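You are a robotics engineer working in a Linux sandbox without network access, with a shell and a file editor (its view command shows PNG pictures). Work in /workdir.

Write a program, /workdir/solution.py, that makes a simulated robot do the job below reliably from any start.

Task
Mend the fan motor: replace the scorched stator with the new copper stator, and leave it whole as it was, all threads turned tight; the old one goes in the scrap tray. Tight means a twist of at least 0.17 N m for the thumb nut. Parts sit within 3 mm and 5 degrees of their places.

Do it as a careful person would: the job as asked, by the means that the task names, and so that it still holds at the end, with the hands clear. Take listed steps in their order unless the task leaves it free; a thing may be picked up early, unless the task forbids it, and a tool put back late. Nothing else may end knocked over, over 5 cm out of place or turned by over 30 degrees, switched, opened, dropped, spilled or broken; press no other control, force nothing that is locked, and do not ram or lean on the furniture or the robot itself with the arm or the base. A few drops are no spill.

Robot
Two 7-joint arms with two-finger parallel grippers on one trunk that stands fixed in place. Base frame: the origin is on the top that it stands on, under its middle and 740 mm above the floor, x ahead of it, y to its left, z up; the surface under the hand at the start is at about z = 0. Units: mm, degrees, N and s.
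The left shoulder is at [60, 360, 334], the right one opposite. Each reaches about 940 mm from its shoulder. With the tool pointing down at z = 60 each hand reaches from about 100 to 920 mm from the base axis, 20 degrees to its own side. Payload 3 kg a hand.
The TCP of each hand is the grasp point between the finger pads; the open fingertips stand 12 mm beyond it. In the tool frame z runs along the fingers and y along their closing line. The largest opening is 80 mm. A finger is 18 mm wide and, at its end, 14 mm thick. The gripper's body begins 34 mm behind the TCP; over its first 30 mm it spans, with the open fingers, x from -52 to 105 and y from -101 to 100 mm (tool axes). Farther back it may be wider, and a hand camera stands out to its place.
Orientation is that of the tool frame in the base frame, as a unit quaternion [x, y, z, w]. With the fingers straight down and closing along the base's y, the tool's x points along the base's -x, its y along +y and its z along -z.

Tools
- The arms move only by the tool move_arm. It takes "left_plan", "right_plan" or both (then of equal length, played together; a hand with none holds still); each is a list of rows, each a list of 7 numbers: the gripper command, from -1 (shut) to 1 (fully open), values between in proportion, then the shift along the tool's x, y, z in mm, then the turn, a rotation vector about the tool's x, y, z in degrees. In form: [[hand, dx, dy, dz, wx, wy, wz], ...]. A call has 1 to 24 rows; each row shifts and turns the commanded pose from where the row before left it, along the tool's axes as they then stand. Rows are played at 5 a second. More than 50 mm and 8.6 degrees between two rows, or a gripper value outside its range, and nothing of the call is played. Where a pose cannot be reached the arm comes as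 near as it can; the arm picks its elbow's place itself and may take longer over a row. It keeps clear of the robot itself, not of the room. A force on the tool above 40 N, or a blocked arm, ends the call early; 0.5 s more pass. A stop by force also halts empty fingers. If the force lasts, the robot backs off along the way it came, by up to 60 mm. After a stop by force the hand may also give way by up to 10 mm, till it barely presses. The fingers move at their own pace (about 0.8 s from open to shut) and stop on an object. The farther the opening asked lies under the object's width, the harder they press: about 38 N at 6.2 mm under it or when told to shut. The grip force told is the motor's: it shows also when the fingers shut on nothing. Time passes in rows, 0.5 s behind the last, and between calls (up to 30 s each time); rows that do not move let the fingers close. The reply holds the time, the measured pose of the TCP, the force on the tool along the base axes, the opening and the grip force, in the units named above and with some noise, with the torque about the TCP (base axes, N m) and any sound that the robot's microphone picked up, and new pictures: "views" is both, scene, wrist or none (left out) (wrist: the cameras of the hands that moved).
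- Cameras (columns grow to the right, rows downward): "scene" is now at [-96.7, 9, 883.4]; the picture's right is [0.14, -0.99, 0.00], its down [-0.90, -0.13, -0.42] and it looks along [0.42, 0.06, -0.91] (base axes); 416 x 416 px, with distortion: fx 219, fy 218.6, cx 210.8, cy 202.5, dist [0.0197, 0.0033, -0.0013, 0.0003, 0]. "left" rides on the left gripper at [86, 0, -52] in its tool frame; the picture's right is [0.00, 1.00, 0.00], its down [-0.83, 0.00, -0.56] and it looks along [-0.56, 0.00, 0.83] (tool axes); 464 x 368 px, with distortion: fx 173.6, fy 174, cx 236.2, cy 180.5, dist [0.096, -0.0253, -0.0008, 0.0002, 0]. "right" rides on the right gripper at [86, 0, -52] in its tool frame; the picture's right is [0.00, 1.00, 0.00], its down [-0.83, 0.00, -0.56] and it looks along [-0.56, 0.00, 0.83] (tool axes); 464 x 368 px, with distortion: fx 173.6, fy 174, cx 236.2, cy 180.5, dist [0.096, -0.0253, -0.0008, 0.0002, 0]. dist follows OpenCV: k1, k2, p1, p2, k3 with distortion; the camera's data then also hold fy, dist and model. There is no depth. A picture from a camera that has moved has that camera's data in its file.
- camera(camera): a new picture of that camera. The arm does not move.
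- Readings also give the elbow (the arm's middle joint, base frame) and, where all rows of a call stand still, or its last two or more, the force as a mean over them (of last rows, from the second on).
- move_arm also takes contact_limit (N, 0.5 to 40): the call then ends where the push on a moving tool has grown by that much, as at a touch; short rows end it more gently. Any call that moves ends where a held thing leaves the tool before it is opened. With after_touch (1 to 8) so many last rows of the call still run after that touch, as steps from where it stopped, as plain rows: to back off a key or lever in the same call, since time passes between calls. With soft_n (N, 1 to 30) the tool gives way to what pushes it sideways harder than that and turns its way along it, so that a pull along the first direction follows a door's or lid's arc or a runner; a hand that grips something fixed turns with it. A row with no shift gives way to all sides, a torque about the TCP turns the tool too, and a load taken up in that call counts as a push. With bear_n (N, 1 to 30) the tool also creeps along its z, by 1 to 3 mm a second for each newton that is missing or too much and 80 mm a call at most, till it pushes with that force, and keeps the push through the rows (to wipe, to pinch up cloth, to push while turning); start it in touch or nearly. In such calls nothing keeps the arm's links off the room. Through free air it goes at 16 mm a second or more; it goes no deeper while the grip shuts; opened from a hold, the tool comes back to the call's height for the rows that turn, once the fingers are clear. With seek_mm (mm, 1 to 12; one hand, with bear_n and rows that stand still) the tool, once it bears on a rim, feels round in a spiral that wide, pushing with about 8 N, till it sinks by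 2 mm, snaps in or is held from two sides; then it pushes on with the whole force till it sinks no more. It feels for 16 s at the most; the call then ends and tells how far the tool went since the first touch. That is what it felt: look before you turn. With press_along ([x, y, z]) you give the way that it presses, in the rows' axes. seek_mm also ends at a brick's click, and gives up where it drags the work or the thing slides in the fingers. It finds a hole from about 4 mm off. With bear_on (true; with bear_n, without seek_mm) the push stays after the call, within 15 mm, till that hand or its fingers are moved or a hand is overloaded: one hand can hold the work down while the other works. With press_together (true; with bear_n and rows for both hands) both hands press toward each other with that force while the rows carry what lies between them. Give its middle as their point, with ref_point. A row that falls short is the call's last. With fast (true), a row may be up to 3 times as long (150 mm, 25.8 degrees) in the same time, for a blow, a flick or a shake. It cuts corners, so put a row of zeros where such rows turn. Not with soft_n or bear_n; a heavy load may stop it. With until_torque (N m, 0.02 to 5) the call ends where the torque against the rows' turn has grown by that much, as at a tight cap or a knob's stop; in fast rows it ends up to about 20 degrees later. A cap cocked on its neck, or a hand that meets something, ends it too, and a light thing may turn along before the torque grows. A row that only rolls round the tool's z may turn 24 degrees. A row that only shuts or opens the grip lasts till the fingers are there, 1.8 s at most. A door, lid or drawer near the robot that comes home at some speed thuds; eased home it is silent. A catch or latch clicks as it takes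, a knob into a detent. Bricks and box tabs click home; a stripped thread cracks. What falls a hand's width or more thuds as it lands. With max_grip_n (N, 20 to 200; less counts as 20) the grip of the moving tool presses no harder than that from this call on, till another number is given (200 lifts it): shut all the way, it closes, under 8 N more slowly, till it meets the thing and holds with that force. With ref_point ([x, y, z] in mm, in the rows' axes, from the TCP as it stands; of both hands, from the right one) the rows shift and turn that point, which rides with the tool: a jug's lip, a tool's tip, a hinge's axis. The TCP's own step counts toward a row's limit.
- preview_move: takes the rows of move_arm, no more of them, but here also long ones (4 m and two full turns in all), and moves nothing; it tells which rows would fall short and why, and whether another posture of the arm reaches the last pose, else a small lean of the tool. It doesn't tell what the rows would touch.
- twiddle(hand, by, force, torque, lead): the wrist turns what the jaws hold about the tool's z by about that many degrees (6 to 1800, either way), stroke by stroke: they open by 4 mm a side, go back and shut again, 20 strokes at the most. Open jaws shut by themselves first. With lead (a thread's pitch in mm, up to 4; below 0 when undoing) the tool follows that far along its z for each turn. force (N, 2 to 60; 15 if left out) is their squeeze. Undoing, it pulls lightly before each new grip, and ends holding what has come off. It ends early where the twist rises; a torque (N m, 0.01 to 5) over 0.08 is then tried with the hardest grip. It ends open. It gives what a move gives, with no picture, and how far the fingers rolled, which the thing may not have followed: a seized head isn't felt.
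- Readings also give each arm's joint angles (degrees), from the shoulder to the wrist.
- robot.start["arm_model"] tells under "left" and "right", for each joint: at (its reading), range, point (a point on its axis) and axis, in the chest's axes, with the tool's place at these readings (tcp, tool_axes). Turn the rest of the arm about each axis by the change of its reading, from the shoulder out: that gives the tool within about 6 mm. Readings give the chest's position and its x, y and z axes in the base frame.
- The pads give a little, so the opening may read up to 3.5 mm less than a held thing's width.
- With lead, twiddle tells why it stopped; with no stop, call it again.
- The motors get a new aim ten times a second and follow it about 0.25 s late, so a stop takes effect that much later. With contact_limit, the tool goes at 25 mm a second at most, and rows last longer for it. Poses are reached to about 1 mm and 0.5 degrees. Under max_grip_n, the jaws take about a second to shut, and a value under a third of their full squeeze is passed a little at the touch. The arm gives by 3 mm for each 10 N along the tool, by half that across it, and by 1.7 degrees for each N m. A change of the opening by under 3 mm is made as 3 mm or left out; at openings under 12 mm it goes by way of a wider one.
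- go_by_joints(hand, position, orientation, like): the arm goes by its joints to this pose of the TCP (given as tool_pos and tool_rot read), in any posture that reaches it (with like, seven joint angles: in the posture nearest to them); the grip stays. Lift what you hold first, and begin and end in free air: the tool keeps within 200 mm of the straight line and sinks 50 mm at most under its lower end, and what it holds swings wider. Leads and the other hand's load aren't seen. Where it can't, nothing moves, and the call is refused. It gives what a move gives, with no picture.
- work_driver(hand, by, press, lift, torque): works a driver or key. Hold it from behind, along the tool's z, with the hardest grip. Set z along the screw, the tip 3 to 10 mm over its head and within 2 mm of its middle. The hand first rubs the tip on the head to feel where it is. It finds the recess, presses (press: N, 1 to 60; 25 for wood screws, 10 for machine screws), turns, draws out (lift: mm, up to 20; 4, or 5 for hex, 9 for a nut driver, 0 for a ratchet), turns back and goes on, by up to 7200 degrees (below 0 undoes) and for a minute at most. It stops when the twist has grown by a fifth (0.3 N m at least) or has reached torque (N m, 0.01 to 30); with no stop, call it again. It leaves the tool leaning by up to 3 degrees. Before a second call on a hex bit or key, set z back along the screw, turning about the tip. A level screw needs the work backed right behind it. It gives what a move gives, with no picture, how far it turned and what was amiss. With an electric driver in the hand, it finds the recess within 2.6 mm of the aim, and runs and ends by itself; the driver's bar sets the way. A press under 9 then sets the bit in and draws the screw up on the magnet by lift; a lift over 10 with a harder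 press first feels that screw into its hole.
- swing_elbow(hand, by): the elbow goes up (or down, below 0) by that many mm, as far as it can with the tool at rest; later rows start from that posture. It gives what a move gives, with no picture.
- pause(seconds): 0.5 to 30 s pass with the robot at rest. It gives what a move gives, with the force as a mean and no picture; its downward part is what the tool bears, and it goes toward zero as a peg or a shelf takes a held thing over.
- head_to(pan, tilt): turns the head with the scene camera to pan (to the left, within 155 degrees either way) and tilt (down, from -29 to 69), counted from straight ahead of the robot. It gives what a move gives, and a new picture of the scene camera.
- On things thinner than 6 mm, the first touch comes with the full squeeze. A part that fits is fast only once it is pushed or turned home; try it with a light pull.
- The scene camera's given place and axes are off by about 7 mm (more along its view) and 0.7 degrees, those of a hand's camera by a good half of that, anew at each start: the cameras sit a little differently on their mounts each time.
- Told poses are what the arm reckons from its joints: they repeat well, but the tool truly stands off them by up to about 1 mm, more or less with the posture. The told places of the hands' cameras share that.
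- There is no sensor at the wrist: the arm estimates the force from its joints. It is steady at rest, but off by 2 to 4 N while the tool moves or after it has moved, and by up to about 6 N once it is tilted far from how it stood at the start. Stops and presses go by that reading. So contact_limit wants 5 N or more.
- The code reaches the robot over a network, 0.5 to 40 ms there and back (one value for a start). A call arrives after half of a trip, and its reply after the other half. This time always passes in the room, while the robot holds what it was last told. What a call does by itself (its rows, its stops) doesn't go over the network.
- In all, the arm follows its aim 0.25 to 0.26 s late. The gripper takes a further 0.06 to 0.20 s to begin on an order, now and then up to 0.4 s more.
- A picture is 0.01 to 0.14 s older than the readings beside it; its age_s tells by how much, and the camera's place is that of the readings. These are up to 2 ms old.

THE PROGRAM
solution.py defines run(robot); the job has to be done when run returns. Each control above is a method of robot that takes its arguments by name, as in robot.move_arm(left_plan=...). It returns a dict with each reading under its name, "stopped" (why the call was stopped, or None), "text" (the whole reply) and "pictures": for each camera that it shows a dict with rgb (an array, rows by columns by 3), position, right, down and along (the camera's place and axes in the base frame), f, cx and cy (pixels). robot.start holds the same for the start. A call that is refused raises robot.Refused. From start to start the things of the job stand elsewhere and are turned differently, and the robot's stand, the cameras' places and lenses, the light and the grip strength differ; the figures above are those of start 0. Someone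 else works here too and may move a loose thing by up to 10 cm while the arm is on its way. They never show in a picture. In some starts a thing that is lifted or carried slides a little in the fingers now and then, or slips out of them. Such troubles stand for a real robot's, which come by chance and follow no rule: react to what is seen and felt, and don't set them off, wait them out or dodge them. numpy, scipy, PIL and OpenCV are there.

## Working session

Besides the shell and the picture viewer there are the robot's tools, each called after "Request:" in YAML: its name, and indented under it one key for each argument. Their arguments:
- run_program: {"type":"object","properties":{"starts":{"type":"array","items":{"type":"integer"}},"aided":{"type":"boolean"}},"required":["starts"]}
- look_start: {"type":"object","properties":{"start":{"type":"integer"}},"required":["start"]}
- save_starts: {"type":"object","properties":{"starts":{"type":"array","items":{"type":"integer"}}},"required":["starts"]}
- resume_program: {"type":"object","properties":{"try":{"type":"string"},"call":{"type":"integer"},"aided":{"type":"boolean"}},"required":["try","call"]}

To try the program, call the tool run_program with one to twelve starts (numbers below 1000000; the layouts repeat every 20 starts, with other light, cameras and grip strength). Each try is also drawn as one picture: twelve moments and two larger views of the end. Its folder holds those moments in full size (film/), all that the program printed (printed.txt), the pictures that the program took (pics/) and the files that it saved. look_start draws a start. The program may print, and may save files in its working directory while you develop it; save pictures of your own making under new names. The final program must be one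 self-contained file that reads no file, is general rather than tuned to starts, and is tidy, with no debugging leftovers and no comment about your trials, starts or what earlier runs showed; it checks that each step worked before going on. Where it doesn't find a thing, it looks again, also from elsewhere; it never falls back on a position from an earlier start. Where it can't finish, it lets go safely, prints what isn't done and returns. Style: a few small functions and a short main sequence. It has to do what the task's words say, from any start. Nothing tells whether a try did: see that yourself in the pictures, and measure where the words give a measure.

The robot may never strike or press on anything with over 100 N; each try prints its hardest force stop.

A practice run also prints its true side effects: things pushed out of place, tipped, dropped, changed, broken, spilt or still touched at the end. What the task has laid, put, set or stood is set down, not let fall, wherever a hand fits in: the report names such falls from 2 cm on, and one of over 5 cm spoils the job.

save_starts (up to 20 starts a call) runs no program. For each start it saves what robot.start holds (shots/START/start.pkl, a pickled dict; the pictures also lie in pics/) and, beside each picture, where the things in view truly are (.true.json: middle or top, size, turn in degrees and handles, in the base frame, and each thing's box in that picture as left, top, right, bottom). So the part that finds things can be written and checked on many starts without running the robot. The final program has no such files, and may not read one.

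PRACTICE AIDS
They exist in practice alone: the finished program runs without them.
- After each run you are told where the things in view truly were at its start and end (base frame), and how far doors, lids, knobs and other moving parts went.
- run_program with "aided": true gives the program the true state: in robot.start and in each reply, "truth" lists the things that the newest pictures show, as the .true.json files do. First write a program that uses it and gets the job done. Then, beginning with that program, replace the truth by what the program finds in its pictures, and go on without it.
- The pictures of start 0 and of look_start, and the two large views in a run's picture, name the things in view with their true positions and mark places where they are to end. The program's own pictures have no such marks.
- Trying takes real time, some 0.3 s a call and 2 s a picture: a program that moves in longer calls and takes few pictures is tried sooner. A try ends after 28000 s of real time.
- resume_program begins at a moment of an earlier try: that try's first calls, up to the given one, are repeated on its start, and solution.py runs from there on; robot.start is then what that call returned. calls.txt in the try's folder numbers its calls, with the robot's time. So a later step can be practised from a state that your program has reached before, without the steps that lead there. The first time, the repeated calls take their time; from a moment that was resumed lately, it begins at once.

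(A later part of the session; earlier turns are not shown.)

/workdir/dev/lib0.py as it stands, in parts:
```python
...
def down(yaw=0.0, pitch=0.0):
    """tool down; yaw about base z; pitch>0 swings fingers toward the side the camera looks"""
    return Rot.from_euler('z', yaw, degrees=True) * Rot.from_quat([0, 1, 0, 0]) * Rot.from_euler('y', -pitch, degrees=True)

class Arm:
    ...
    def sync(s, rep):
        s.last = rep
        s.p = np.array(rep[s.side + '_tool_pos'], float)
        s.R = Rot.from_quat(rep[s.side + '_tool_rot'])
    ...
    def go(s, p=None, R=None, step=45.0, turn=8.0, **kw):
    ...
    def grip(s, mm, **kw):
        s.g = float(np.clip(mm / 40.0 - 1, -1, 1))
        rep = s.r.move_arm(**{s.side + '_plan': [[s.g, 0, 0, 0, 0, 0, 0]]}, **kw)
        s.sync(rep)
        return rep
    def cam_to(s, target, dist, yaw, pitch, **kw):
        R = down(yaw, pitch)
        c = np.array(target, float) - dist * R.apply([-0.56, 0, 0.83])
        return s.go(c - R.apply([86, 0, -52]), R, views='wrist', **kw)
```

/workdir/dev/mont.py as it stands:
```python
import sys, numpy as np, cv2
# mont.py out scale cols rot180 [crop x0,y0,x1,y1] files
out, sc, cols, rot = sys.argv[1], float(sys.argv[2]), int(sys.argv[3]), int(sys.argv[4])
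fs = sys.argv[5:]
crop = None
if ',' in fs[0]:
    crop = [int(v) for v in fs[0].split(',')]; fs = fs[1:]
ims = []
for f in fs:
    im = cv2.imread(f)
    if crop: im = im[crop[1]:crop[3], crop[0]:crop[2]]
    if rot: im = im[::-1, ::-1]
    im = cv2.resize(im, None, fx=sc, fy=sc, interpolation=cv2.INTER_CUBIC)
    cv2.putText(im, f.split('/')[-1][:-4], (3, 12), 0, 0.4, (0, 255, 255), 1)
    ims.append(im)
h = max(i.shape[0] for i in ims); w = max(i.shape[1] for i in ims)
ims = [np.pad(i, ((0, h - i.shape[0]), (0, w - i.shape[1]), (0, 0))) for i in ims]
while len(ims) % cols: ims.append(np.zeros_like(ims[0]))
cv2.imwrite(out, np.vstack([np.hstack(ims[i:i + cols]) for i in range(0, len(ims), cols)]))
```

View /workdir/pics/m.png

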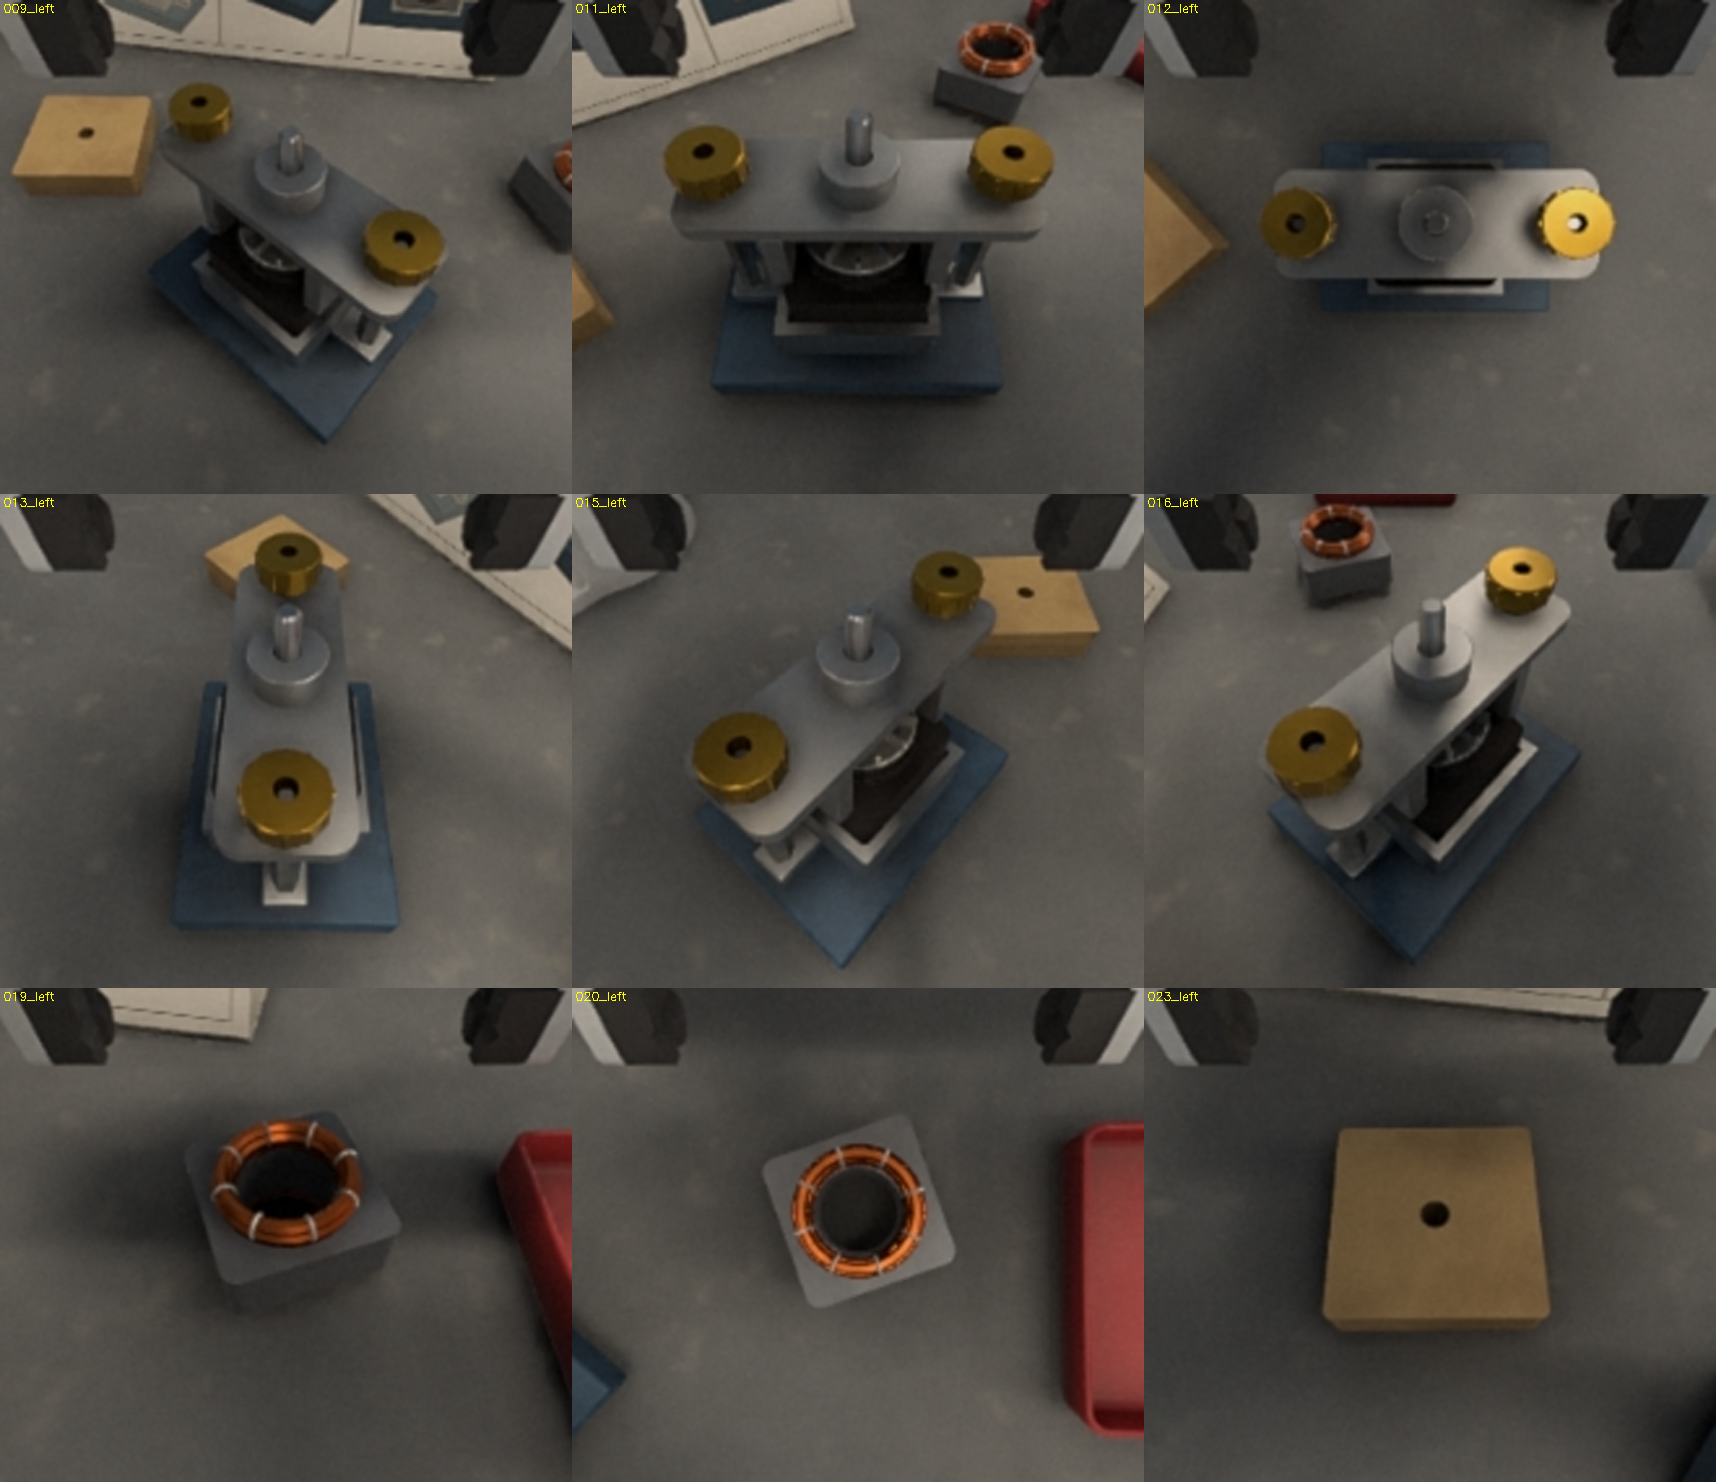

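View /workdir/runs/002_start0/film.png

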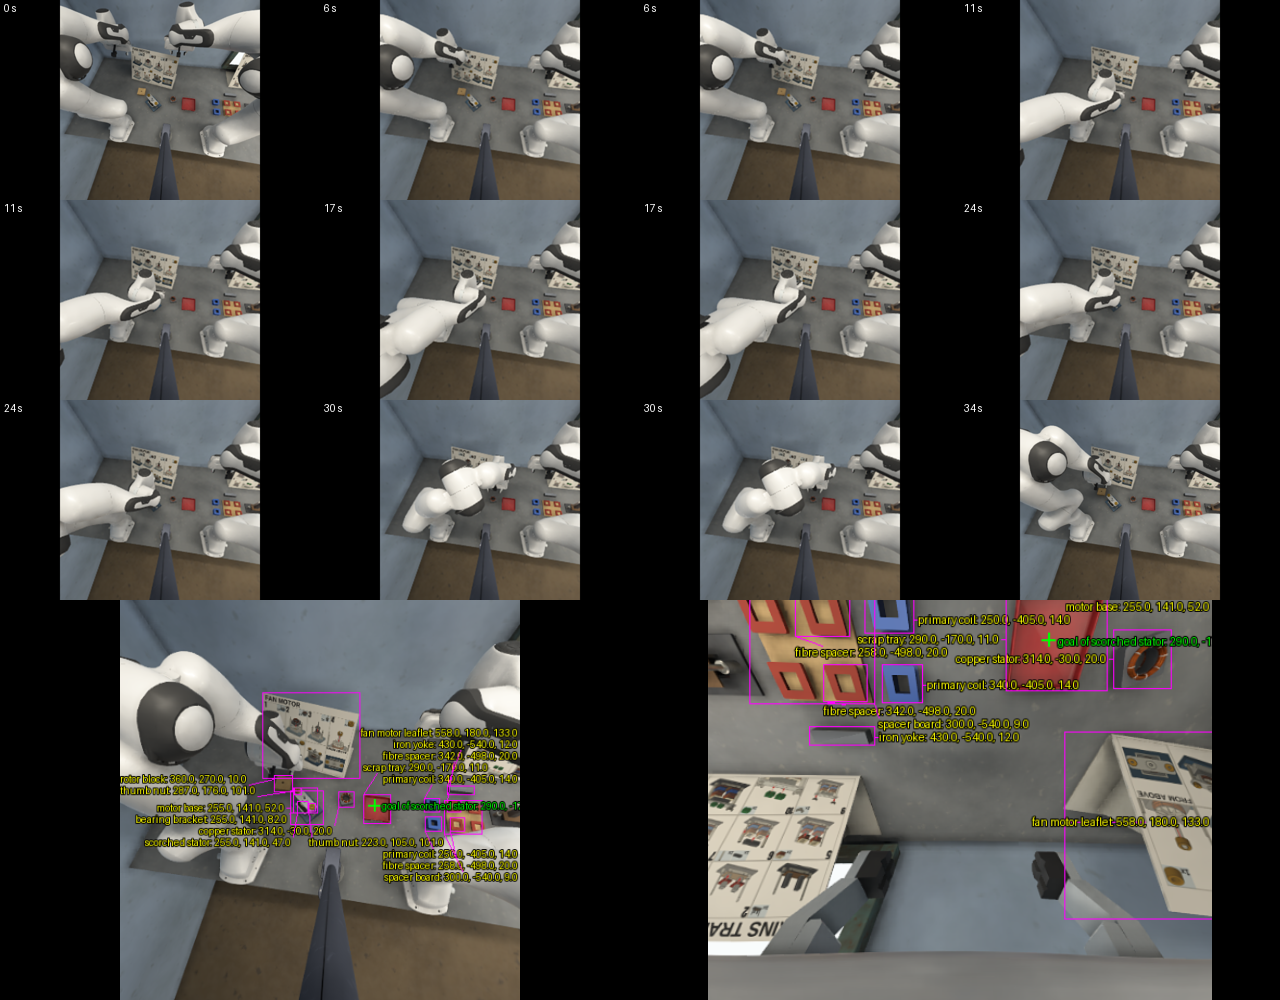

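```bash
cd /workdir; ls runs/002_start0/film; python3 -c "
from PIL import Image; import glob
for f in sorted(glob.glob('runs/002_start0/film/*'))[-3:]: print(f, Image.open(f).size)"
```

```text
00_0s.png
01_6s.png
02_6s.png
03_11s.png
04_11s.png
05_17s.png
06_17s.png
07_24s.png
08_24s.png
09_30s.png
10_30s.png
11_34s.png
runs/002_start0/film/09_30s.png (640, 400)
runs/002_start0/film/10_30s.png (640, 400)
runs/002_start0/film/11_34s.png (640, 400)
```

```bash
cd /workdir; cat > dev/e2.py <<'EOF'
def short(rep, side):
    t = [l for l in rep['text'].split('\n') if not l.startswith(('left_', 'right_', 'chest', 'head pan', 'time_s'))]
    print(rep['time_s'], rep[side + '_tool_pos'], 'F', rep[side + '_contact_force'], 'T', rep[side + '_wrist_torque'], 'open', rep[side + '_opening'], rep[side + '_grip_force'], 'q', rep[side + '_joint angles'], '|', rep['stopped'], t)

def run(robot):
    L = Arm(robot, 'left'); A = Arm(robot, 'right')
    L.go([420, 400, 330])
    A.go([380, -20, 330])
    A.go([330, -20, 200], down(0))
    # view the right hand from its side and back
    L.go([380, 300, 250], down(-90, 20))
    rep = L.cam_to([330, -20, 230], 330, -90, 50); short(rep, 'left')
    A.go([330, -20, 200], down(90))
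    robot.camera(camera='left')
    A.grip(24)
    robot.camera(camera='left')
    robot.camera(camera='right')
    A.go([330, -20, 200], down(180))
    robot.camera(camera='left')
    A.go([330, -20, 200], down(90))
    L.go([380, 400, 300], down(-90, 20))
    A.grip(40)
    A.go([223, 105, 160], down(48))
    rep = A.go([223, 105, 110], step=20, views='wrist'); short(rep, 'right')
    rep = A.go([223, 105, 107.5], contact_limit=8, views='wrist'); short(rep, 'right')
    rep = robot.twiddle(hand='right', by=-720, force=30, torque=0.6, lead=-1.0); A.sync(rep); short(rep, 'right')
    rep = robot.camera(camera='right'); print([(t['name'], t['centre'], t['yaw']) for t in rep['truth'] if 'centre' in t] if isinstance(rep['truth'], list) else rep['truth'])
EOF
cat dev/lib0.py dev/e2.py > solution.py
```

```text
(no output)
```

Request:
run_program:
  starts: [0]
  aided: true

```text
start 0: the program ran to its end; ended at 78 s after 20 calls; force stops 0; side effects: none; picture: runs/003_start0/film.png
truly, at the start (base frame, mm): motor base middle [255.0, 141.0, 52.0], turned -132.0 degrees; copper stator middle [314.0, -30.0, 20.0], turned 19.0 degrees; bearing bracket middle [255.0, 141.0, 82.0], turned -132.0 degrees; thumb nut middle [287.0, 176.0, 101.0], turned -132.0 degrees; thumb nut middle [223.0, 105.0, 101.0], turned -132.0 degrees; scorched stator middle [255.0, 141.0, 47.0], turned -132.0 degrees; scrap top [290.0, -170.0, 4.0], turned -90.0 degrees; fan motor leaflet middle [558.0, 180.0, 133.0], turned -100.0 degrees; rotor block middle [360.0, 270.0, 10.0], turned -90.0 degrees; scrap tray middle [290.0, -170.0, 11.0], turned -90.0 degrees
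truly, at the end (base frame, mm): motor base middle [254.0, 139.0, 52.0], turned -132.0 degrees; copper stator middle [314.0, -30.0, 20.0], turned 19.0 degrees; rotor middle [254.0, 139.0, 71.0], turned -132.0 degrees; bearing bracket middle [254.0, 139.0, 83.0], turned -132.0 degrees; thumb nut middle [286.0, 175.0, 101.0], turned -132.0 degrees; thumb nut middle [222.0, 103.0, 103.0], turned -132.0 degrees; scorched stator middle [254.0, 139.0, 47.0], turned -132.0 degrees; scrap top [290.0, -170.0, 4.0], turned -90.0 degrees; rotor block middle [360.0, 270.0, 10.0], turned -90.0 degrees; scrap tray middle [290.0, -170.0, 11.0], turned -90.0 degrees; fan motor leaflet middle [558.0, 180.0, 133.0], turned -100.0 degrees
8.2 [330.7, 214.1, 297.4] F [1.8, 0.6, 0.8] T [0.13, -0.08, -0.08] open 80.0 0.0 q [31.6, -52.2, -28.2, 173.6, 36.3, 49.8, -101.4] | None ["left joints allow a turn about the tool's z of: [110.0, -240.0]"]
23.9 [223.4, 105.3, 109.8] F [-1.9, -0.2, 0.7] T [-0.1, -0.29, -0.06] open 40.3 0.1 q [53.8, 14.5, 15.8, 138.8, -8.8, 27.4, 29.2] | None ["right joints allow a turn about the tool's z of: [100.0, -270.0]"]
24.6 [222.6, 105.1, 108.6] F [-0.6, -0.1, 0.6] T [-0.11, -0.13, -0.06] open 40.3 0.0 q [53.9, 14.7, 15.8, 138.9, -9.0, 27.1, 29.4] | None ["right joints allow a turn about the tool's z of: [100.0, -270.0]"]
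78.0 [222.5, 102.2, 109.6] F [-0.2, 0.8, -0.1] T [-0.14, -0.27, -0.04] open 36.3 0.0 q [13.3, 24.6, 53.7, 137.2, -37.0, 33.7, -132.4] | None ['fingers rolled: -720.0', 'strokes: 5']
[('motor base', [254.0, 139.0, 52.0], -132.0), ('copper stator', [314.0, -30.0, 20.0], 19.0), ('rotor', [254.0, 139.0, 71.0], -132.0), ('bearing bracket', [254.0, 139.0, 83.0], -132.0), ('thumb nut', [286.0, 175.0, 101.0], -132.0), ('thumb nut', [222.0, 103.0, 103.0], -132.0), ('scorched stator', [254.0, 139.0, 47.0], -132.0), ('rotor block', [360.0, 270.0, 10.0], -90.0), ('scrap tray', [290.0, -170.0, 11.0], -90.0), ('fan motor leaflet', [558.0, 180.0, 133.0], -100.0)]
```

```bash
cd /workdir; P=runs/003_start0/pics; ls $P/*.png | tr '\n' ' '; python3 dev/mont.py pics/m.png 1.2 3 1 $(ls $P/*.png | grep -v 000_)
```

```text
runs/003_start0/pics/000_left.png runs/003_start0/pics/000_right.png runs/003_start0/pics/000_scene.png runs/003_start0/pics/006_left.png runs/003_start0/pics/008_left.png runs/003_start0/pics/011_left.png runs/003_start0/pics/012_right.png runs/003_start0/pics/014_left.png runs/003_start0/pics/020_right.png runs/003_start0/pics/022_right.png runs/003_start0/pics/025_right.png 
```

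View /workdir/pics/m.png

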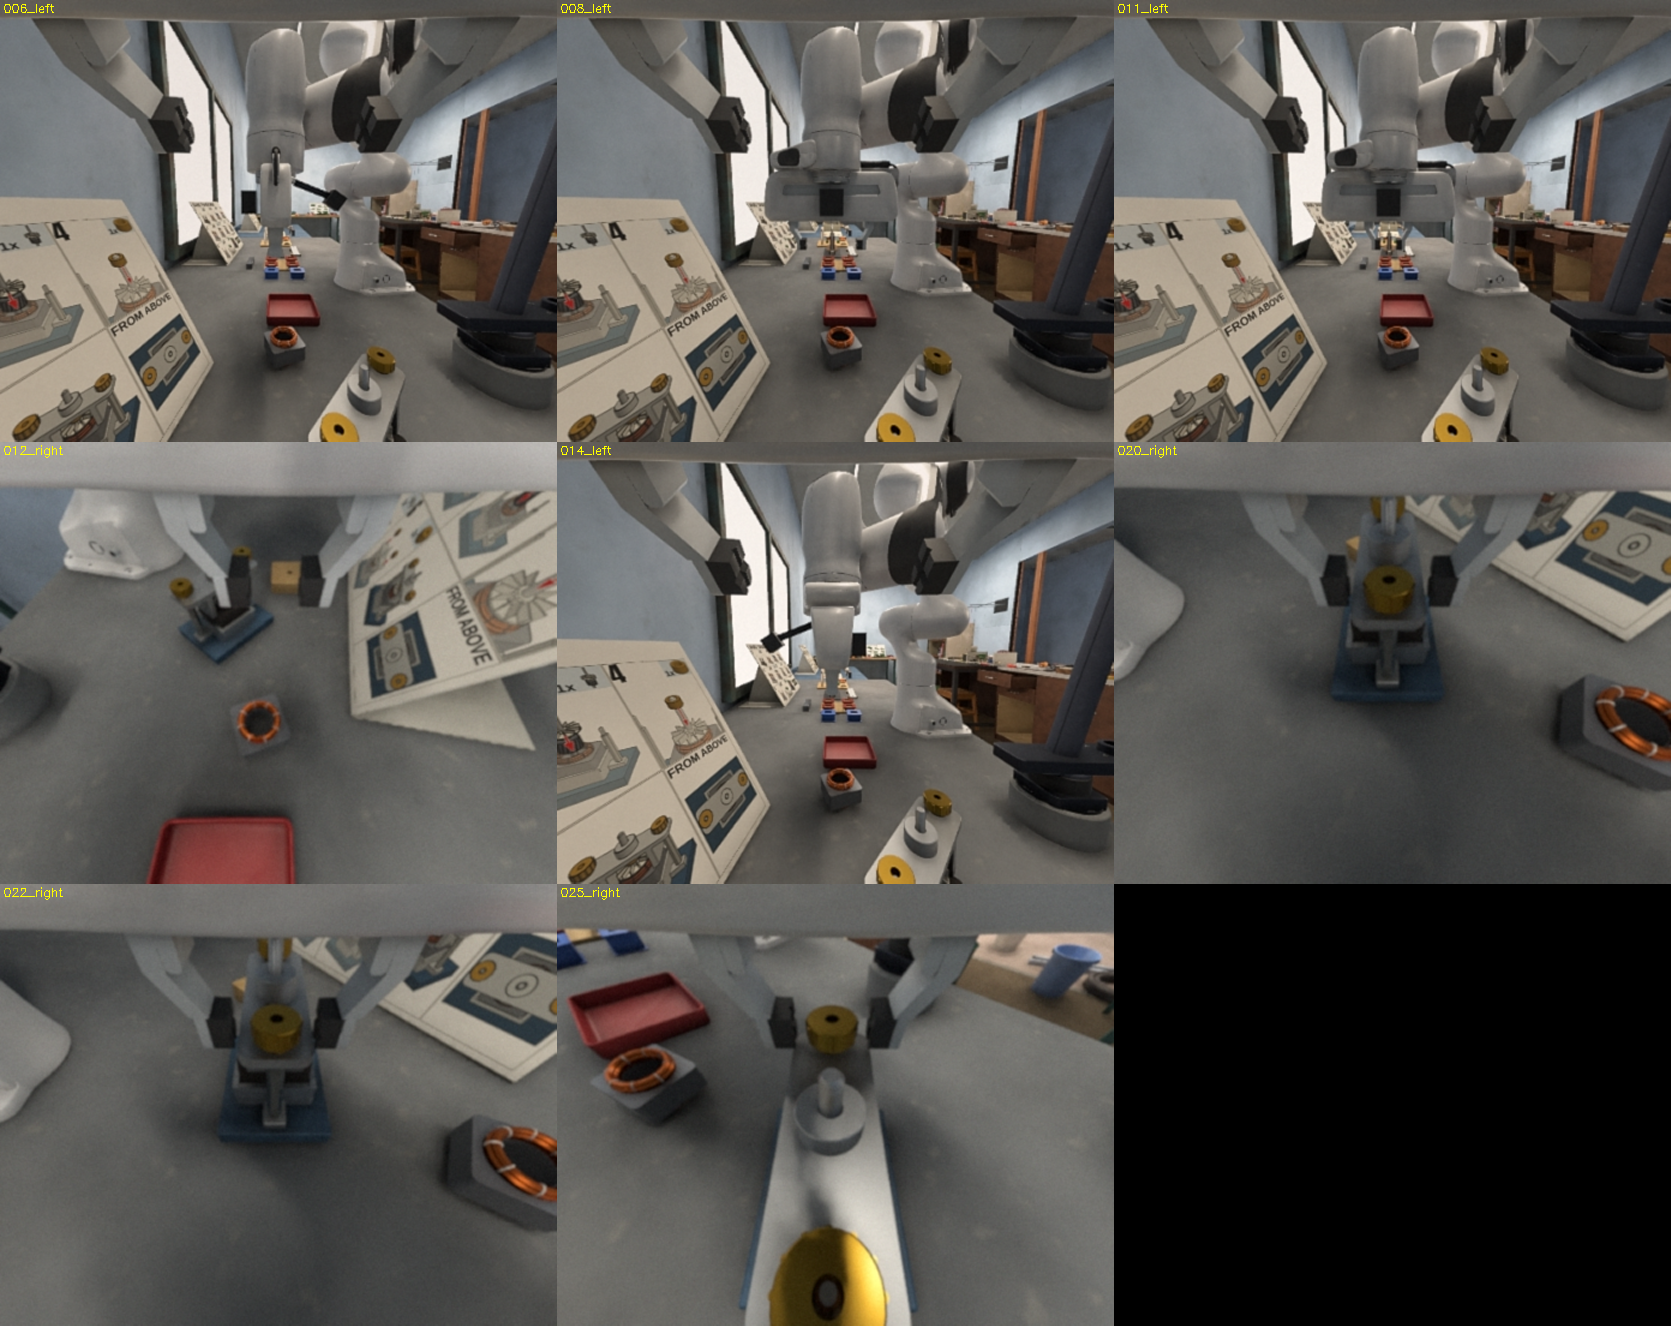

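```bash
cd /workdir; cat >> dev/lib0.py <<'EOF'

def short(rep, side, tag=''):
    t = [l for l in rep['text'].split('\n') if not l.startswith(('left_', 'right_', 'chest', 'head pan', 'time_s', 'left joints', 'right joints'))]
    R = Rot.from_quat(rep[side + '_tool_rot']) * Rot.from_quat([0, 1, 0, 0]).inv()
    print(tag, rep['time_s'], rep[side + '_tool_pos'], np.round(R.as_euler('ZYX', degrees=True), 1), 'F', rep[side + '_contact_force'], 'T', rep[side + '_wrist_torque'], 'o', rep[side + '_opening'], rep[side + '_grip_force'], 'q', [int(v) for v in rep[side + '_joint angles']], '|', rep['stopped'], t or '')

def truth(robot, cam='scene', names=None):
    rep = robot.camera(camera=cam)
    out = [t for t in rep['truth'] if 'centre' in t and (names is None or any(n in t['name'] for n in names))]
    print('   truth', [(t['name'], t['centre'], t['yaw'], t['tilt']) for t in out])
    return out
EOF
cat > dev/e3.py <<'EOF'
import time
def run(robot):
    L = Arm(robot, 'left'); A = Arm(robot, 'right')
    for k in range(8):
        t = time.time()
        rep = robot.twiddle(hand='right', by=-720, force=15, torque=0.6, lead=-1.0); A.sync(rep); short(rep, 'right')
        print('real', time.time() - t)
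        truth(robot, 'right', ['nut', 'base'])
        if rep['right_opening'] < 27: break
    A.g = -1
    rep = A.go(A.p + [0, 0, 20], step=5, views='wrist'); short(rep, 'right')
    truth(robot, 'right', ['nut', 'base'])
    tgt = A.p + [30, -30, 30]; R = down(0)
    for k in range(5):
        rep = A.go(tgt, R); print(np.round(A.p - tgt, 2), np.round((R.inv() * A.R).as_rotvec(degrees=True), 2))
    for d in (0.3, 0.3, 0.3, -0.3, -0.3, -0.3, 1, 1, -1, -1, 0, 0):
        p = A.p.copy()
        rep = robot.move_arm(right_plan=[[-1, d, d, d, 0, 0, 0]]); A.sync(rep); print(d, np.round(A.R.inv().apply(A.p - p), 2), rep['right_contact_force'])
EOF
cat dev/lib0.py dev/e3.py > solution.py
```

```text
(no output)
```

Request:
resume_program:
  try: "runs/003_start0"
  call: 20
  aided: true

```text
start 0: the program ran to its end; ended at 233 s after 25 calls; force stops 0; side effects: mo nut1 is still touched; picture: runs/004_start0/film.png
truly, at the start (base frame, mm): motor base middle [255.0, 141.0, 52.0], turned -132.0 degrees; copper stator middle [314.0, -30.0, 20.0], turned 19.0 degrees; bearing bracket middle [255.0, 141.0, 82.0], turned -132.0 degrees; thumb nut middle [287.0, 176.0, 101.0], turned -132.0 degrees; thumb nut middle [223.0, 105.0, 101.0], turned -132.0 degrees; scorched stator middle [255.0, 141.0, 47.0], turned -132.0 degrees; scrap top [290.0, -170.0, 4.0], turned -90.0 degrees; fan motor leaflet middle [558.0, 180.0, 133.0], turned -100.0 degrees; rotor block middle [360.0, 270.0, 10.0], turned -90.0 degrees; scrap tray middle [290.0, -170.0, 11.0], turned -90.0 degrees
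truly, at the end (base frame, mm): motor base middle [254.0, 139.0, 52.0], turned -132.0 degrees; copper stator middle [314.0, -30.0, 20.0], turned 19.0 degrees; rotor middle [254.0, 139.0, 71.0], turned -132.0 degrees; bearing bracket middle [254.0, 139.0, 83.0], turned -132.0 degrees; thumb nut middle [286.0, 175.0, 101.0], turned -132.0 degrees; thumb nut middle [237.0, 88.0, 147.0], turned 125.0 degrees; scorched stator middle [254.0, 139.0, 47.0], turned -132.0 degrees; scrap top [290.0, -170.0, 4.0], turned -90.0 degrees; rotor block middle [360.0, 270.0, 10.0], turned -90.0 degrees; scrap tray middle [290.0, -170.0, 11.0], turned -90.0 degrees; fan motor leaflet middle [558.0, 180.0, 133.0], turned -100.0 degrees
 139.3 [222.5, 102.5, 111.7] [-131.    -0.2    0.5] F [0.0, 0.4, -0.5] T [-0.05, 0.0, -0.14] o 37.3 0.1 q [10, 26, 56, 136, -40, 35, -129] | None ['fingers rolled: -720.0', 'strokes: 5']
real 32.76483941078186
   truth [('motor base', [254.0, 139.0, 52.0], -132.0, 0), ('thumb nut', [286.0, 175.0, 101.0], -132.0, 0), ('thumb nut', [222.0, 103.0, 105.0], -139.0, 0)]
 200.1 [222.8, 103.1, 113.6] [-131.    -0.     0.9] F [-1.0, -0.1, -1.0] T [-0.05, -0.2, 0.05] o 37.0 0.0 q [9, 26, 58, 136, -41, 36, -128] | None ['fingers rolled: -720.0', 'strokes: 5']
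real 34.34771251678467
   truth [('motor base', [254.0, 139.0, 52.0], -132.0, 0), ('thumb nut', [286.0, 175.0, 101.0], -132.0, 0), ('thumb nut', [222.0, 103.0, 107.0], -153.0, 0)]
 218.4 [222.4, 102.1, 118.9] [-60.5  -0.5   0.1] F [-1.9, -1.0, -0.6] T [0.16, -0.36, -0.01] o 21.9 18.7 q [-1, 36, 69, 135, -54, 44, -191] | it has come off its thread and is still held ['fingers rolled: -250.0', 'strokes: 2', 'stopped: it has come off its thread and is still held']
real 12.57528042793274
   truth [('motor base', [254.0, 139.0, 52.0], -132.0, 0), ('thumb nut', [286.0, 175.0, 101.0], -132.0, 0), ('thumb nut', [222.0, 103.0, 114.0], 97.0, 1)]
 219.7 [221.8, 102.1, 139.6] [-60.5  -0.4   0.1] F [-1.0, -1.3, 0.1] T [0.2, -0.13, -0.03] o 21.7 37.1 q [-4, 35, 73, 135, -51, 46, -193] | None 
   truth [('motor base', [254.0, 139.0, 52.0], -132.0, 0), ('thumb nut', [286.0, 175.0, 101.0], -132.0, 0), ('thumb nut', [221.0, 103.0, 134.0], 97.0, 1)]
[-15.7  16.2 -16.7] [ 0.   -0.35 32.88]
[-14.6  16.2 -16.9] [ 0.   -0.35 32.88]
[-14.7  16.2 -16.9] [ 0.   -0.35 32.88]
[-14.7  16.2 -16.9] [ 0.   -0.35 32.88]
[-14.7  16.2 -16.9] [ 0.   -0.35 32.88]
0.3 [0. 0. 0.] [0.9, -1.6, 0.8]
0.3 [0.15 0.03 1.3 ] [0.6, -0.4, 0.3]
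0.3 [0.63 0.79 0.1 ] [1.0, -0.6, -0.5]
-0.3 [-0.85 -0.76 -1.2 ] [1.0, -0.6, -0.2]
-0.3 [0.05 0.08 0.1 ] [1.1, -0.7, -0.1]
-0.3 [-0.19 -0.11  0.  ] [-0.1, -1.6, -0.8]
1 [0.85 0.76 0.9 ] [0.2, -1.6, 0.1]
1 [0.69 0.87 1.3 ] [-0.6, -1.5, 0.4]
-1 [-0.69 -0.87 -1.2 ] [0.0, -0.3, 0.4]
-1 [-0.76 -1.17 -1.2 ] [0.8, -0.6, -1.0]
0 [-0.08  0.05  0.2 ] [0.8, -0.6, -1.1]
0 [ 0.08 -0.05 -0.1 ] [0.8, -0.7, -1.0]
```

```bash
cd /workdir; tail -n 30 runs/004_start0/calls.txt | tr '\n' ';'; python3 -c "
import pickle, numpy as np, cv2
ims=[]
for s in range(10,20):
    d=pickle.load(open(f'shots/{s}/start.pkl','rb'))
    im=d['pictures']['scene']['rgb'][90:310,90:330]
    im=cv2.resize(im,None,fx=1.6,fy=1.6,interpolation=cv2.INTER_CUBIC); cv2.putText(im,str(s),(3,14),0,0.5,(255,255,0),1)
    ims.append(im)
ims+= [np.zeros_like(ims[0])]*2
cv2.imwrite('pics/m.png',np.vstack([np.hstack(ims[i:i+4]) for i in (0,4,8)])[...,::-1])
"
```

```text
16 22.7 s move_arm;17 23.9 s move_arm;18 24.6 s move_arm;19 78.0 s twiddle;20 78.1 s camera;21 139.3 s twiddle;22 139.4 s camera;23 200.1 s twiddle;24 200.2 s camera;25 218.4 s twiddle;26 218.4 s camera;27 219.7 s move_arm;28 219.8 s camera;29 221.5 s move_arm;30 222.2 s move_arm;31 222.9 s move_arm;32 223.6 s move_arm;33 224.3 s move_arm;34 225.1 s move_arm;35 225.8 s move_arm;36 226.5 s move_arm;37 227.2 s move_arm;38 228.0 s move_arm;39 228.7 s move_arm;40 229.4 s move_arm;41 230.1 s move_arm;42 230.8 s move_arm;43 231.6 s move_arm;44 232.3 s move_arm;45 233.0 s move_arm;
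```

View /workdir/pics/m.png

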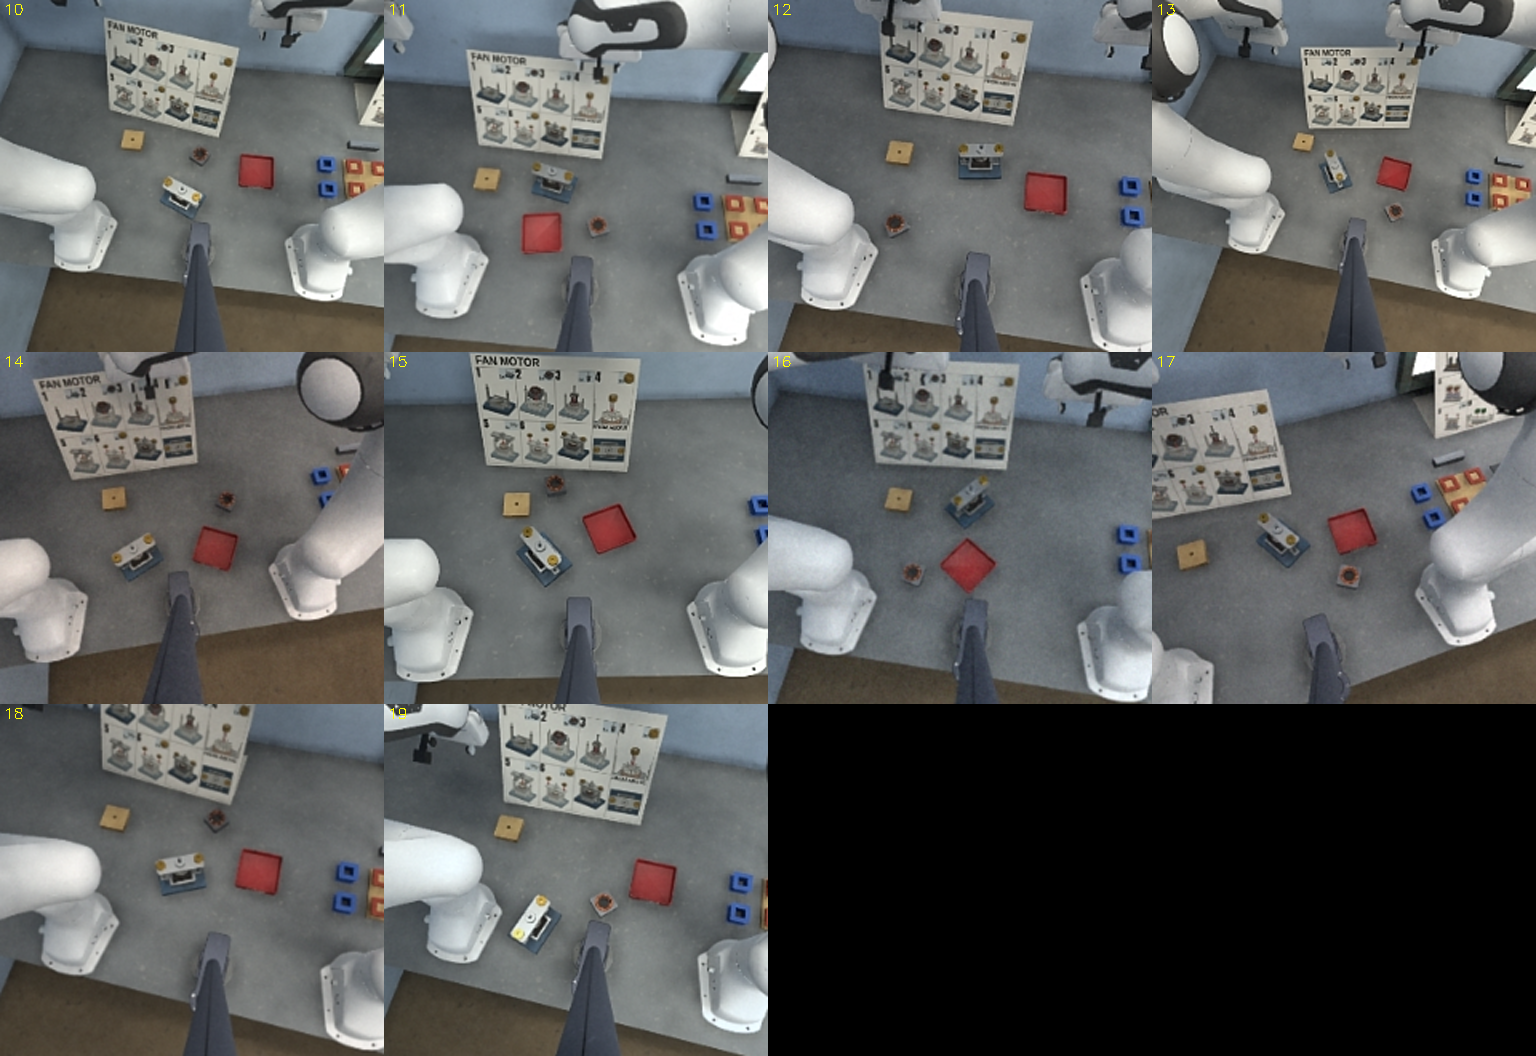

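```bash
cd /workdir; cat > dev/lib1.py <<'EOF'
import numpy as np, pickle, time
from scipy.spatial.transform import Rotation as Rot
FLIP = Rot.from_quat([0, 1, 0, 0])
def down(yaw=0.0, pitch=0.0):
    return Rot.from_euler('z', yaw, degrees=True) * FLIP * Rot.from_euler('y', -pitch, degrees=True)
def wrap(a, period=360.0):
    return (a + period / 2) % period - period / 2

class Arm:
    def __init__(s, robot, side):
        s.r, s.side = robot, side
        s.sgn = 1 if side == 'left' else -1
        s.sync(robot.start)
        s.g = 1.0 if s.o > 79 else (-1.0 if robot.start[side + '_grip_force'] > 5 else s.o / 40 - 1)
    def sync(s, rep):
        s.last = rep
        s.p = np.array(rep[s.side + '_tool_pos'], float)
        s.R = Rot.from_quat(rep[s.side + '_tool_rot'])
        s.q = np.array(rep[s.side + '_joint angles']); s.o = rep[s.side + '_opening']
        e = (s.R * FLIP.inv()).as_euler('ZYX', degrees=True)
        guess = np.degrees(np.arctan2(s.p[1] - 360 * s.sgn, s.p[0] - 60)) + s.sgn * s.q[6]
        s.yaw = guess + wrap(e[0] - guess); s.pitch = -e[1]
        return rep
    def go(s, p=None, yaw=None, pitch=0.0, step=45.0, turn=8.0, **kw):
        p = s.p if p is None else np.array(p, float)
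        yaw = s.yaw if yaw is None else yaw
        n = max(1, int(np.ceil(max(np.linalg.norm(p - s.p) / step, np.hypot(yaw - s.yaw, pitch - s.pitch) / turn))))
        rows, cur = [], s.R
        for i in range(1, n + 1):
            nxt = down(s.yaw + (yaw - s.yaw) * i / n, s.pitch + (pitch - s.pitch) * i / n)
            rows.append([float(v) for v in (s.g, *cur.inv().apply((p - s.p) / n), *(cur.inv() * nxt).as_rotvec(degrees=True))])
            cur = nxt
        for i in range(0, len(rows), 24):
            k = dict(kw)
            if i + 24 < len(rows): k.pop('views', None)
            rep = s.sync(s.r.move_arm(**{s.side + '_plan': rows[i:i + 24]}, **k))
            if rep['stopped']: break
        return rep
    def plan(s, rows, **kw):
        return s.sync(s.r.move_arm(**{s.side + '_plan': [[float(v) for v in r] for r in rows]}, **kw))
    def grip(s, mm, **kw):
        s.g = float(np.clip(mm / 40.0 - 1, -1, 1))
        return s.plan([[s.g, 0, 0, 0, 0, 0, 0]], **kw)
    def cam_to(s, target, dist, yaw, pitch, **kw):
        R = down(yaw, pitch)
        c = np.array(target, float) - dist * R.apply([-0.56, 0, 0.83])
        return s.go(c - R.apply([86, 0, -52]), yaw, pitch, views='wrist', **kw)
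    def say(s, tag=''):
        rep, side = s.last, s.side
        t = [l for l in rep['text'].split('\n') if not l.startswith(('left_', 'right_', 'chest', 'head pan', 'time_s', 'left joints', 'right joints'))]
        print(tag, rep['time_s'], rep[side + '_tool_pos'], 'yaw %.1f' % s.yaw, 'F', rep[side + '_contact_force'], 'Tz', rep[side + '_wrist_torque'][2], 'o', s.o, rep[side + '_grip_force'], 'q', [int(v) for v in s.q], '|', t or '')

def truth(robot, cam='scene', names=None):
    rep = robot.camera(camera=cam)
    out = [t for t in rep['truth'] if 'centre' in t and (names is None or any(n in t['name'] for n in names))]
    print('   truth', [(t['name'], t['centre'], t['size'], t['yaw'], t['tilt']) for t in out])
    return out
EOF
cat > dev/e4.py <<'EOF'
def run(robot):
    L = Arm(robot, 'left'); A = Arm(robot, 'right')
    A.say('start')
    A.go([221, 102, 150], 90)
    A.go([200, -10, 150], 90); A.go([200, -10, 25], 90); A.say()
    A.go([200, -10, 5], contact_limit=6, views='wrist'); A.say('down')
    A.grip(40); A.go([200, -10, 60], views='wrist'); truth(robot, 'right', ['nut'])
    A.go([200, -10, 160]); A.go([286, 175, 160], 200); A.go([286, 175, 108.5], step=20); A.go([286, 175, 108.5]); A.say('nut2')
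    robot.sync = None
    z = 108.5
    t0 = time.time()
    A.go([286, 175, z], 0, turn=8)
    for k in range(11):
        A.grip(0, max_grip_n=200 if k == 0 else 25); A.say('shut')
        A.plan([[-1, 0, 0, -0.0667, 0, 0, -24]] * 10); z += 0.667; A.say('turned')
        if k >= 8:
            A.go(A.p + [0, 0, 5], contact_limit=6); A.say('pull')
            if not A.last['stopped']: break
        A.grip(34)
        A.plan([[A.g, 0, 0, 0, 0, 0, 24]] * 10); A.go([286, 175, z]); 
        if k % 3 == 0: truth(robot, 'right', ['nut', 'base'])
    print('real', time.time() - t0)
    truth(robot, 'right', ['nut', 'base'])
EOF
cat dev/lib1.py dev/e4.py | grep -v "robot.sync = None" > solution.py
```

```text
(no output)
```

Request:
resume_program:
  try: "runs/004_start0"
  call: 28
  aided: true

```text
start 0: the program ran to its end; ended at 330 s after 67 calls; force stops 0; side effects: mo nut0 is still touched; picture: runs/005_start0/film.png
truly, at the start (base frame, mm): motor base middle [255.0, 141.0, 52.0], turned -132.0 degrees; copper stator middle [314.0, -30.0, 20.0], turned 19.0 degrees; bearing bracket middle [255.0, 141.0, 82.0], turned -132.0 degrees; thumb nut middle [287.0, 176.0, 101.0], turned -132.0 degrees; thumb nut middle [223.0, 105.0, 101.0], turned -132.0 degrees; scorched stator middle [255.0, 141.0, 47.0], turned -132.0 degrees; scrap top [290.0, -170.0, 4.0], turned -90.0 degrees; fan motor leaflet middle [558.0, 180.0, 133.0], turned -100.0 degrees; rotor block middle [360.0, 270.0, 10.0], turned -90.0 degrees; scrap tray middle [290.0, -170.0, 11.0], turned -90.0 degrees
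truly, at the end (base frame, mm): motor base middle [255.0, 140.0, 52.0], turned -131.0 degrees; copper stator middle [314.0, -30.0, 20.0], turned 19.0 degrees; rotor middle [255.0, 140.0, 71.0], turned -131.0 degrees; bearing bracket middle [255.0, 140.0, 83.0], turned -131.0 degrees; thumb nut middle [286.0, 174.0, 113.0], turned -6.0 degrees; thumb nut middle [200.0, -10.0, 7.0], turned -112.0 degrees; scorched stator middle [255.0, 140.0, 47.0], turned -131.0 degrees; scrap top [290.0, -170.0, 4.0], turned -90.0 degrees; rotor block middle [360.0, 270.0, 10.0], turned -90.0 degrees; fan motor leaflet middle [558.0, 180.0, 133.0], turned -100.0 degrees; scrap tray middle [290.0, -170.0, 11.0], turned -90.0 degrees
  truth [('motor base', [254.0, 140.0, 52.0], [124.0, 92.0, 104.0], -131.0, 0), ('thumb nut', [286.0, 176.0, 104.0], [24.0, 24.0, 14.0], 83.0, 0), ('thumb nut', [200.0, -10.0, 7.0], [24.0, 24.0, 14.0], -112.0, 0)]
shut 281.6 [286.0, 175.7, 111.4] yaw 0.0 F [0.8, 3.1, 0.6] Tz -0.03 o 23.2 22.0 q [60, 24, 7, 120, -5, 34, 70] | 
turned 284.6 [286.1, 175.7, 112.3] yaw 240.4 F [2.3, 3.0, -1.2] Tz 0.04 o 21.8 22.6 q [19, 36, 48, 118, -40, 43, -146] | 
shut 290.1 [286.5, 175.6, 111.0] yaw 0.1 F [1.7, 3.1, -1.1] Tz -0.02 o 23.3 22.3 q [59, 24, 7, 120, -5, 34, 70] | 
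turned 293.2 [285.7, 174.3, 111.5] yaw 240.0 F [-0.4, -0.8, 0.1] Tz 0.01 o 21.9 22.9 q [19, 36, 48, 118, -40, 42, -146] | 
shut 298.6 [285.5, 175.3, 112.9] yaw -0.0 F [-0.1, 0.4, -0.2] Tz 0.06 o 23.2 21.5 q [60, 24, 6, 120, -5, 34, 71] | 
turned 301.2 [285.9, 175.1, 113.4] yaw 240.0 F [1.3, -2.0, -1.1] Tz 0.0 o 21.8 20.5 q [19, 36, 48, 118, -40, 43, -146] | 
   truth [('motor base', [255.0, 140.0, 52.0], [124.0, 92.0, 104.0], -131.0, 0), ('thumb nut', [286.0, 176.0, 106.0], [24.0, 24.0, 14.0], 37.0, 0), ('thumb nut', [200.0, -10.0, 7.0], [24.0, 24.0, 14.0], -112.0, 0)]
shut 306.5 [285.4, 175.6, 113.5] yaw 0.0 F [0.2, 1.6, 0.3] Tz 0.0 o 23.2 22.0 q [59, 24, 7, 120, -5, 35, 70] | 
turned 309.0 [287.0, 176.7, 114.1] yaw 240.4 F [3.3, 10.3, -1.8] Tz 0.05 o 21.8 22.5 q [19, 36, 48, 118, -40, 43, -146] | 
shut 314.9 [286.2, 175.6, 113.9] yaw 0.1 F [-0.1, 3.4, -0.8] Tz 0.09 o 23.2 22.3 q [59, 24, 7, 120, -5, 35, 70] | 
turned 318.7 [286.0, 175.0, 114.5] yaw 240.1 F [-1.4, 0.2, -0.2] Tz -0.06 o 21.9 22.9 q [19, 36, 49, 118, -40, 43, -146] | 
pull 319.7 [286.2, 175.0, 114.4] yaw 240.1 F [0.6, 0.1, -0.9] Tz -0.01 o 21.9 22.1 q [19, 36, 49, 118, -40, 43, -146] | ["stopped in row 1 (right hand): the force on the tool changed by as much as was asked; the commanded pose now lies on the row's line, as far along as the tool got"]
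shut 325.9 [286.6, 175.5, 113.8] yaw -0.1 F [2.3, 3.8, -0.4] Tz -0.08 o 23.2 22.4 q [59, 24, 7, 120, -4, 35, 70] | 
turned 328.9 [287.2, 175.1, 115.1] yaw 240.4 F [1.3, 3.9, -0.3] Tz -0.07 o 21.9 22.9 q [18, 36, 49, 118, -40, 43, -146] | 
pull 329.6 [286.2, 173.9, 119.6] yaw 240.1 F [0.6, -0.6, 0.1] Tz -0.08 o 21.9 22.2 q [18, 35, 49, 118, -40, 44, -146] | 
real 49.690797328948975
   truth [('motor base', [255.0, 140.0, 52.0], [124.0, 92.0, 104.0], -131.0, 0), ('thumb nut', [286.0, 174.0, 113.0], [24.0, 24.0, 14.0], -6.0, 0), ('thumb nut', [200.0, -10.0, 7.0], [24.0, 24.0, 14.0], -112.0, 0)]
```

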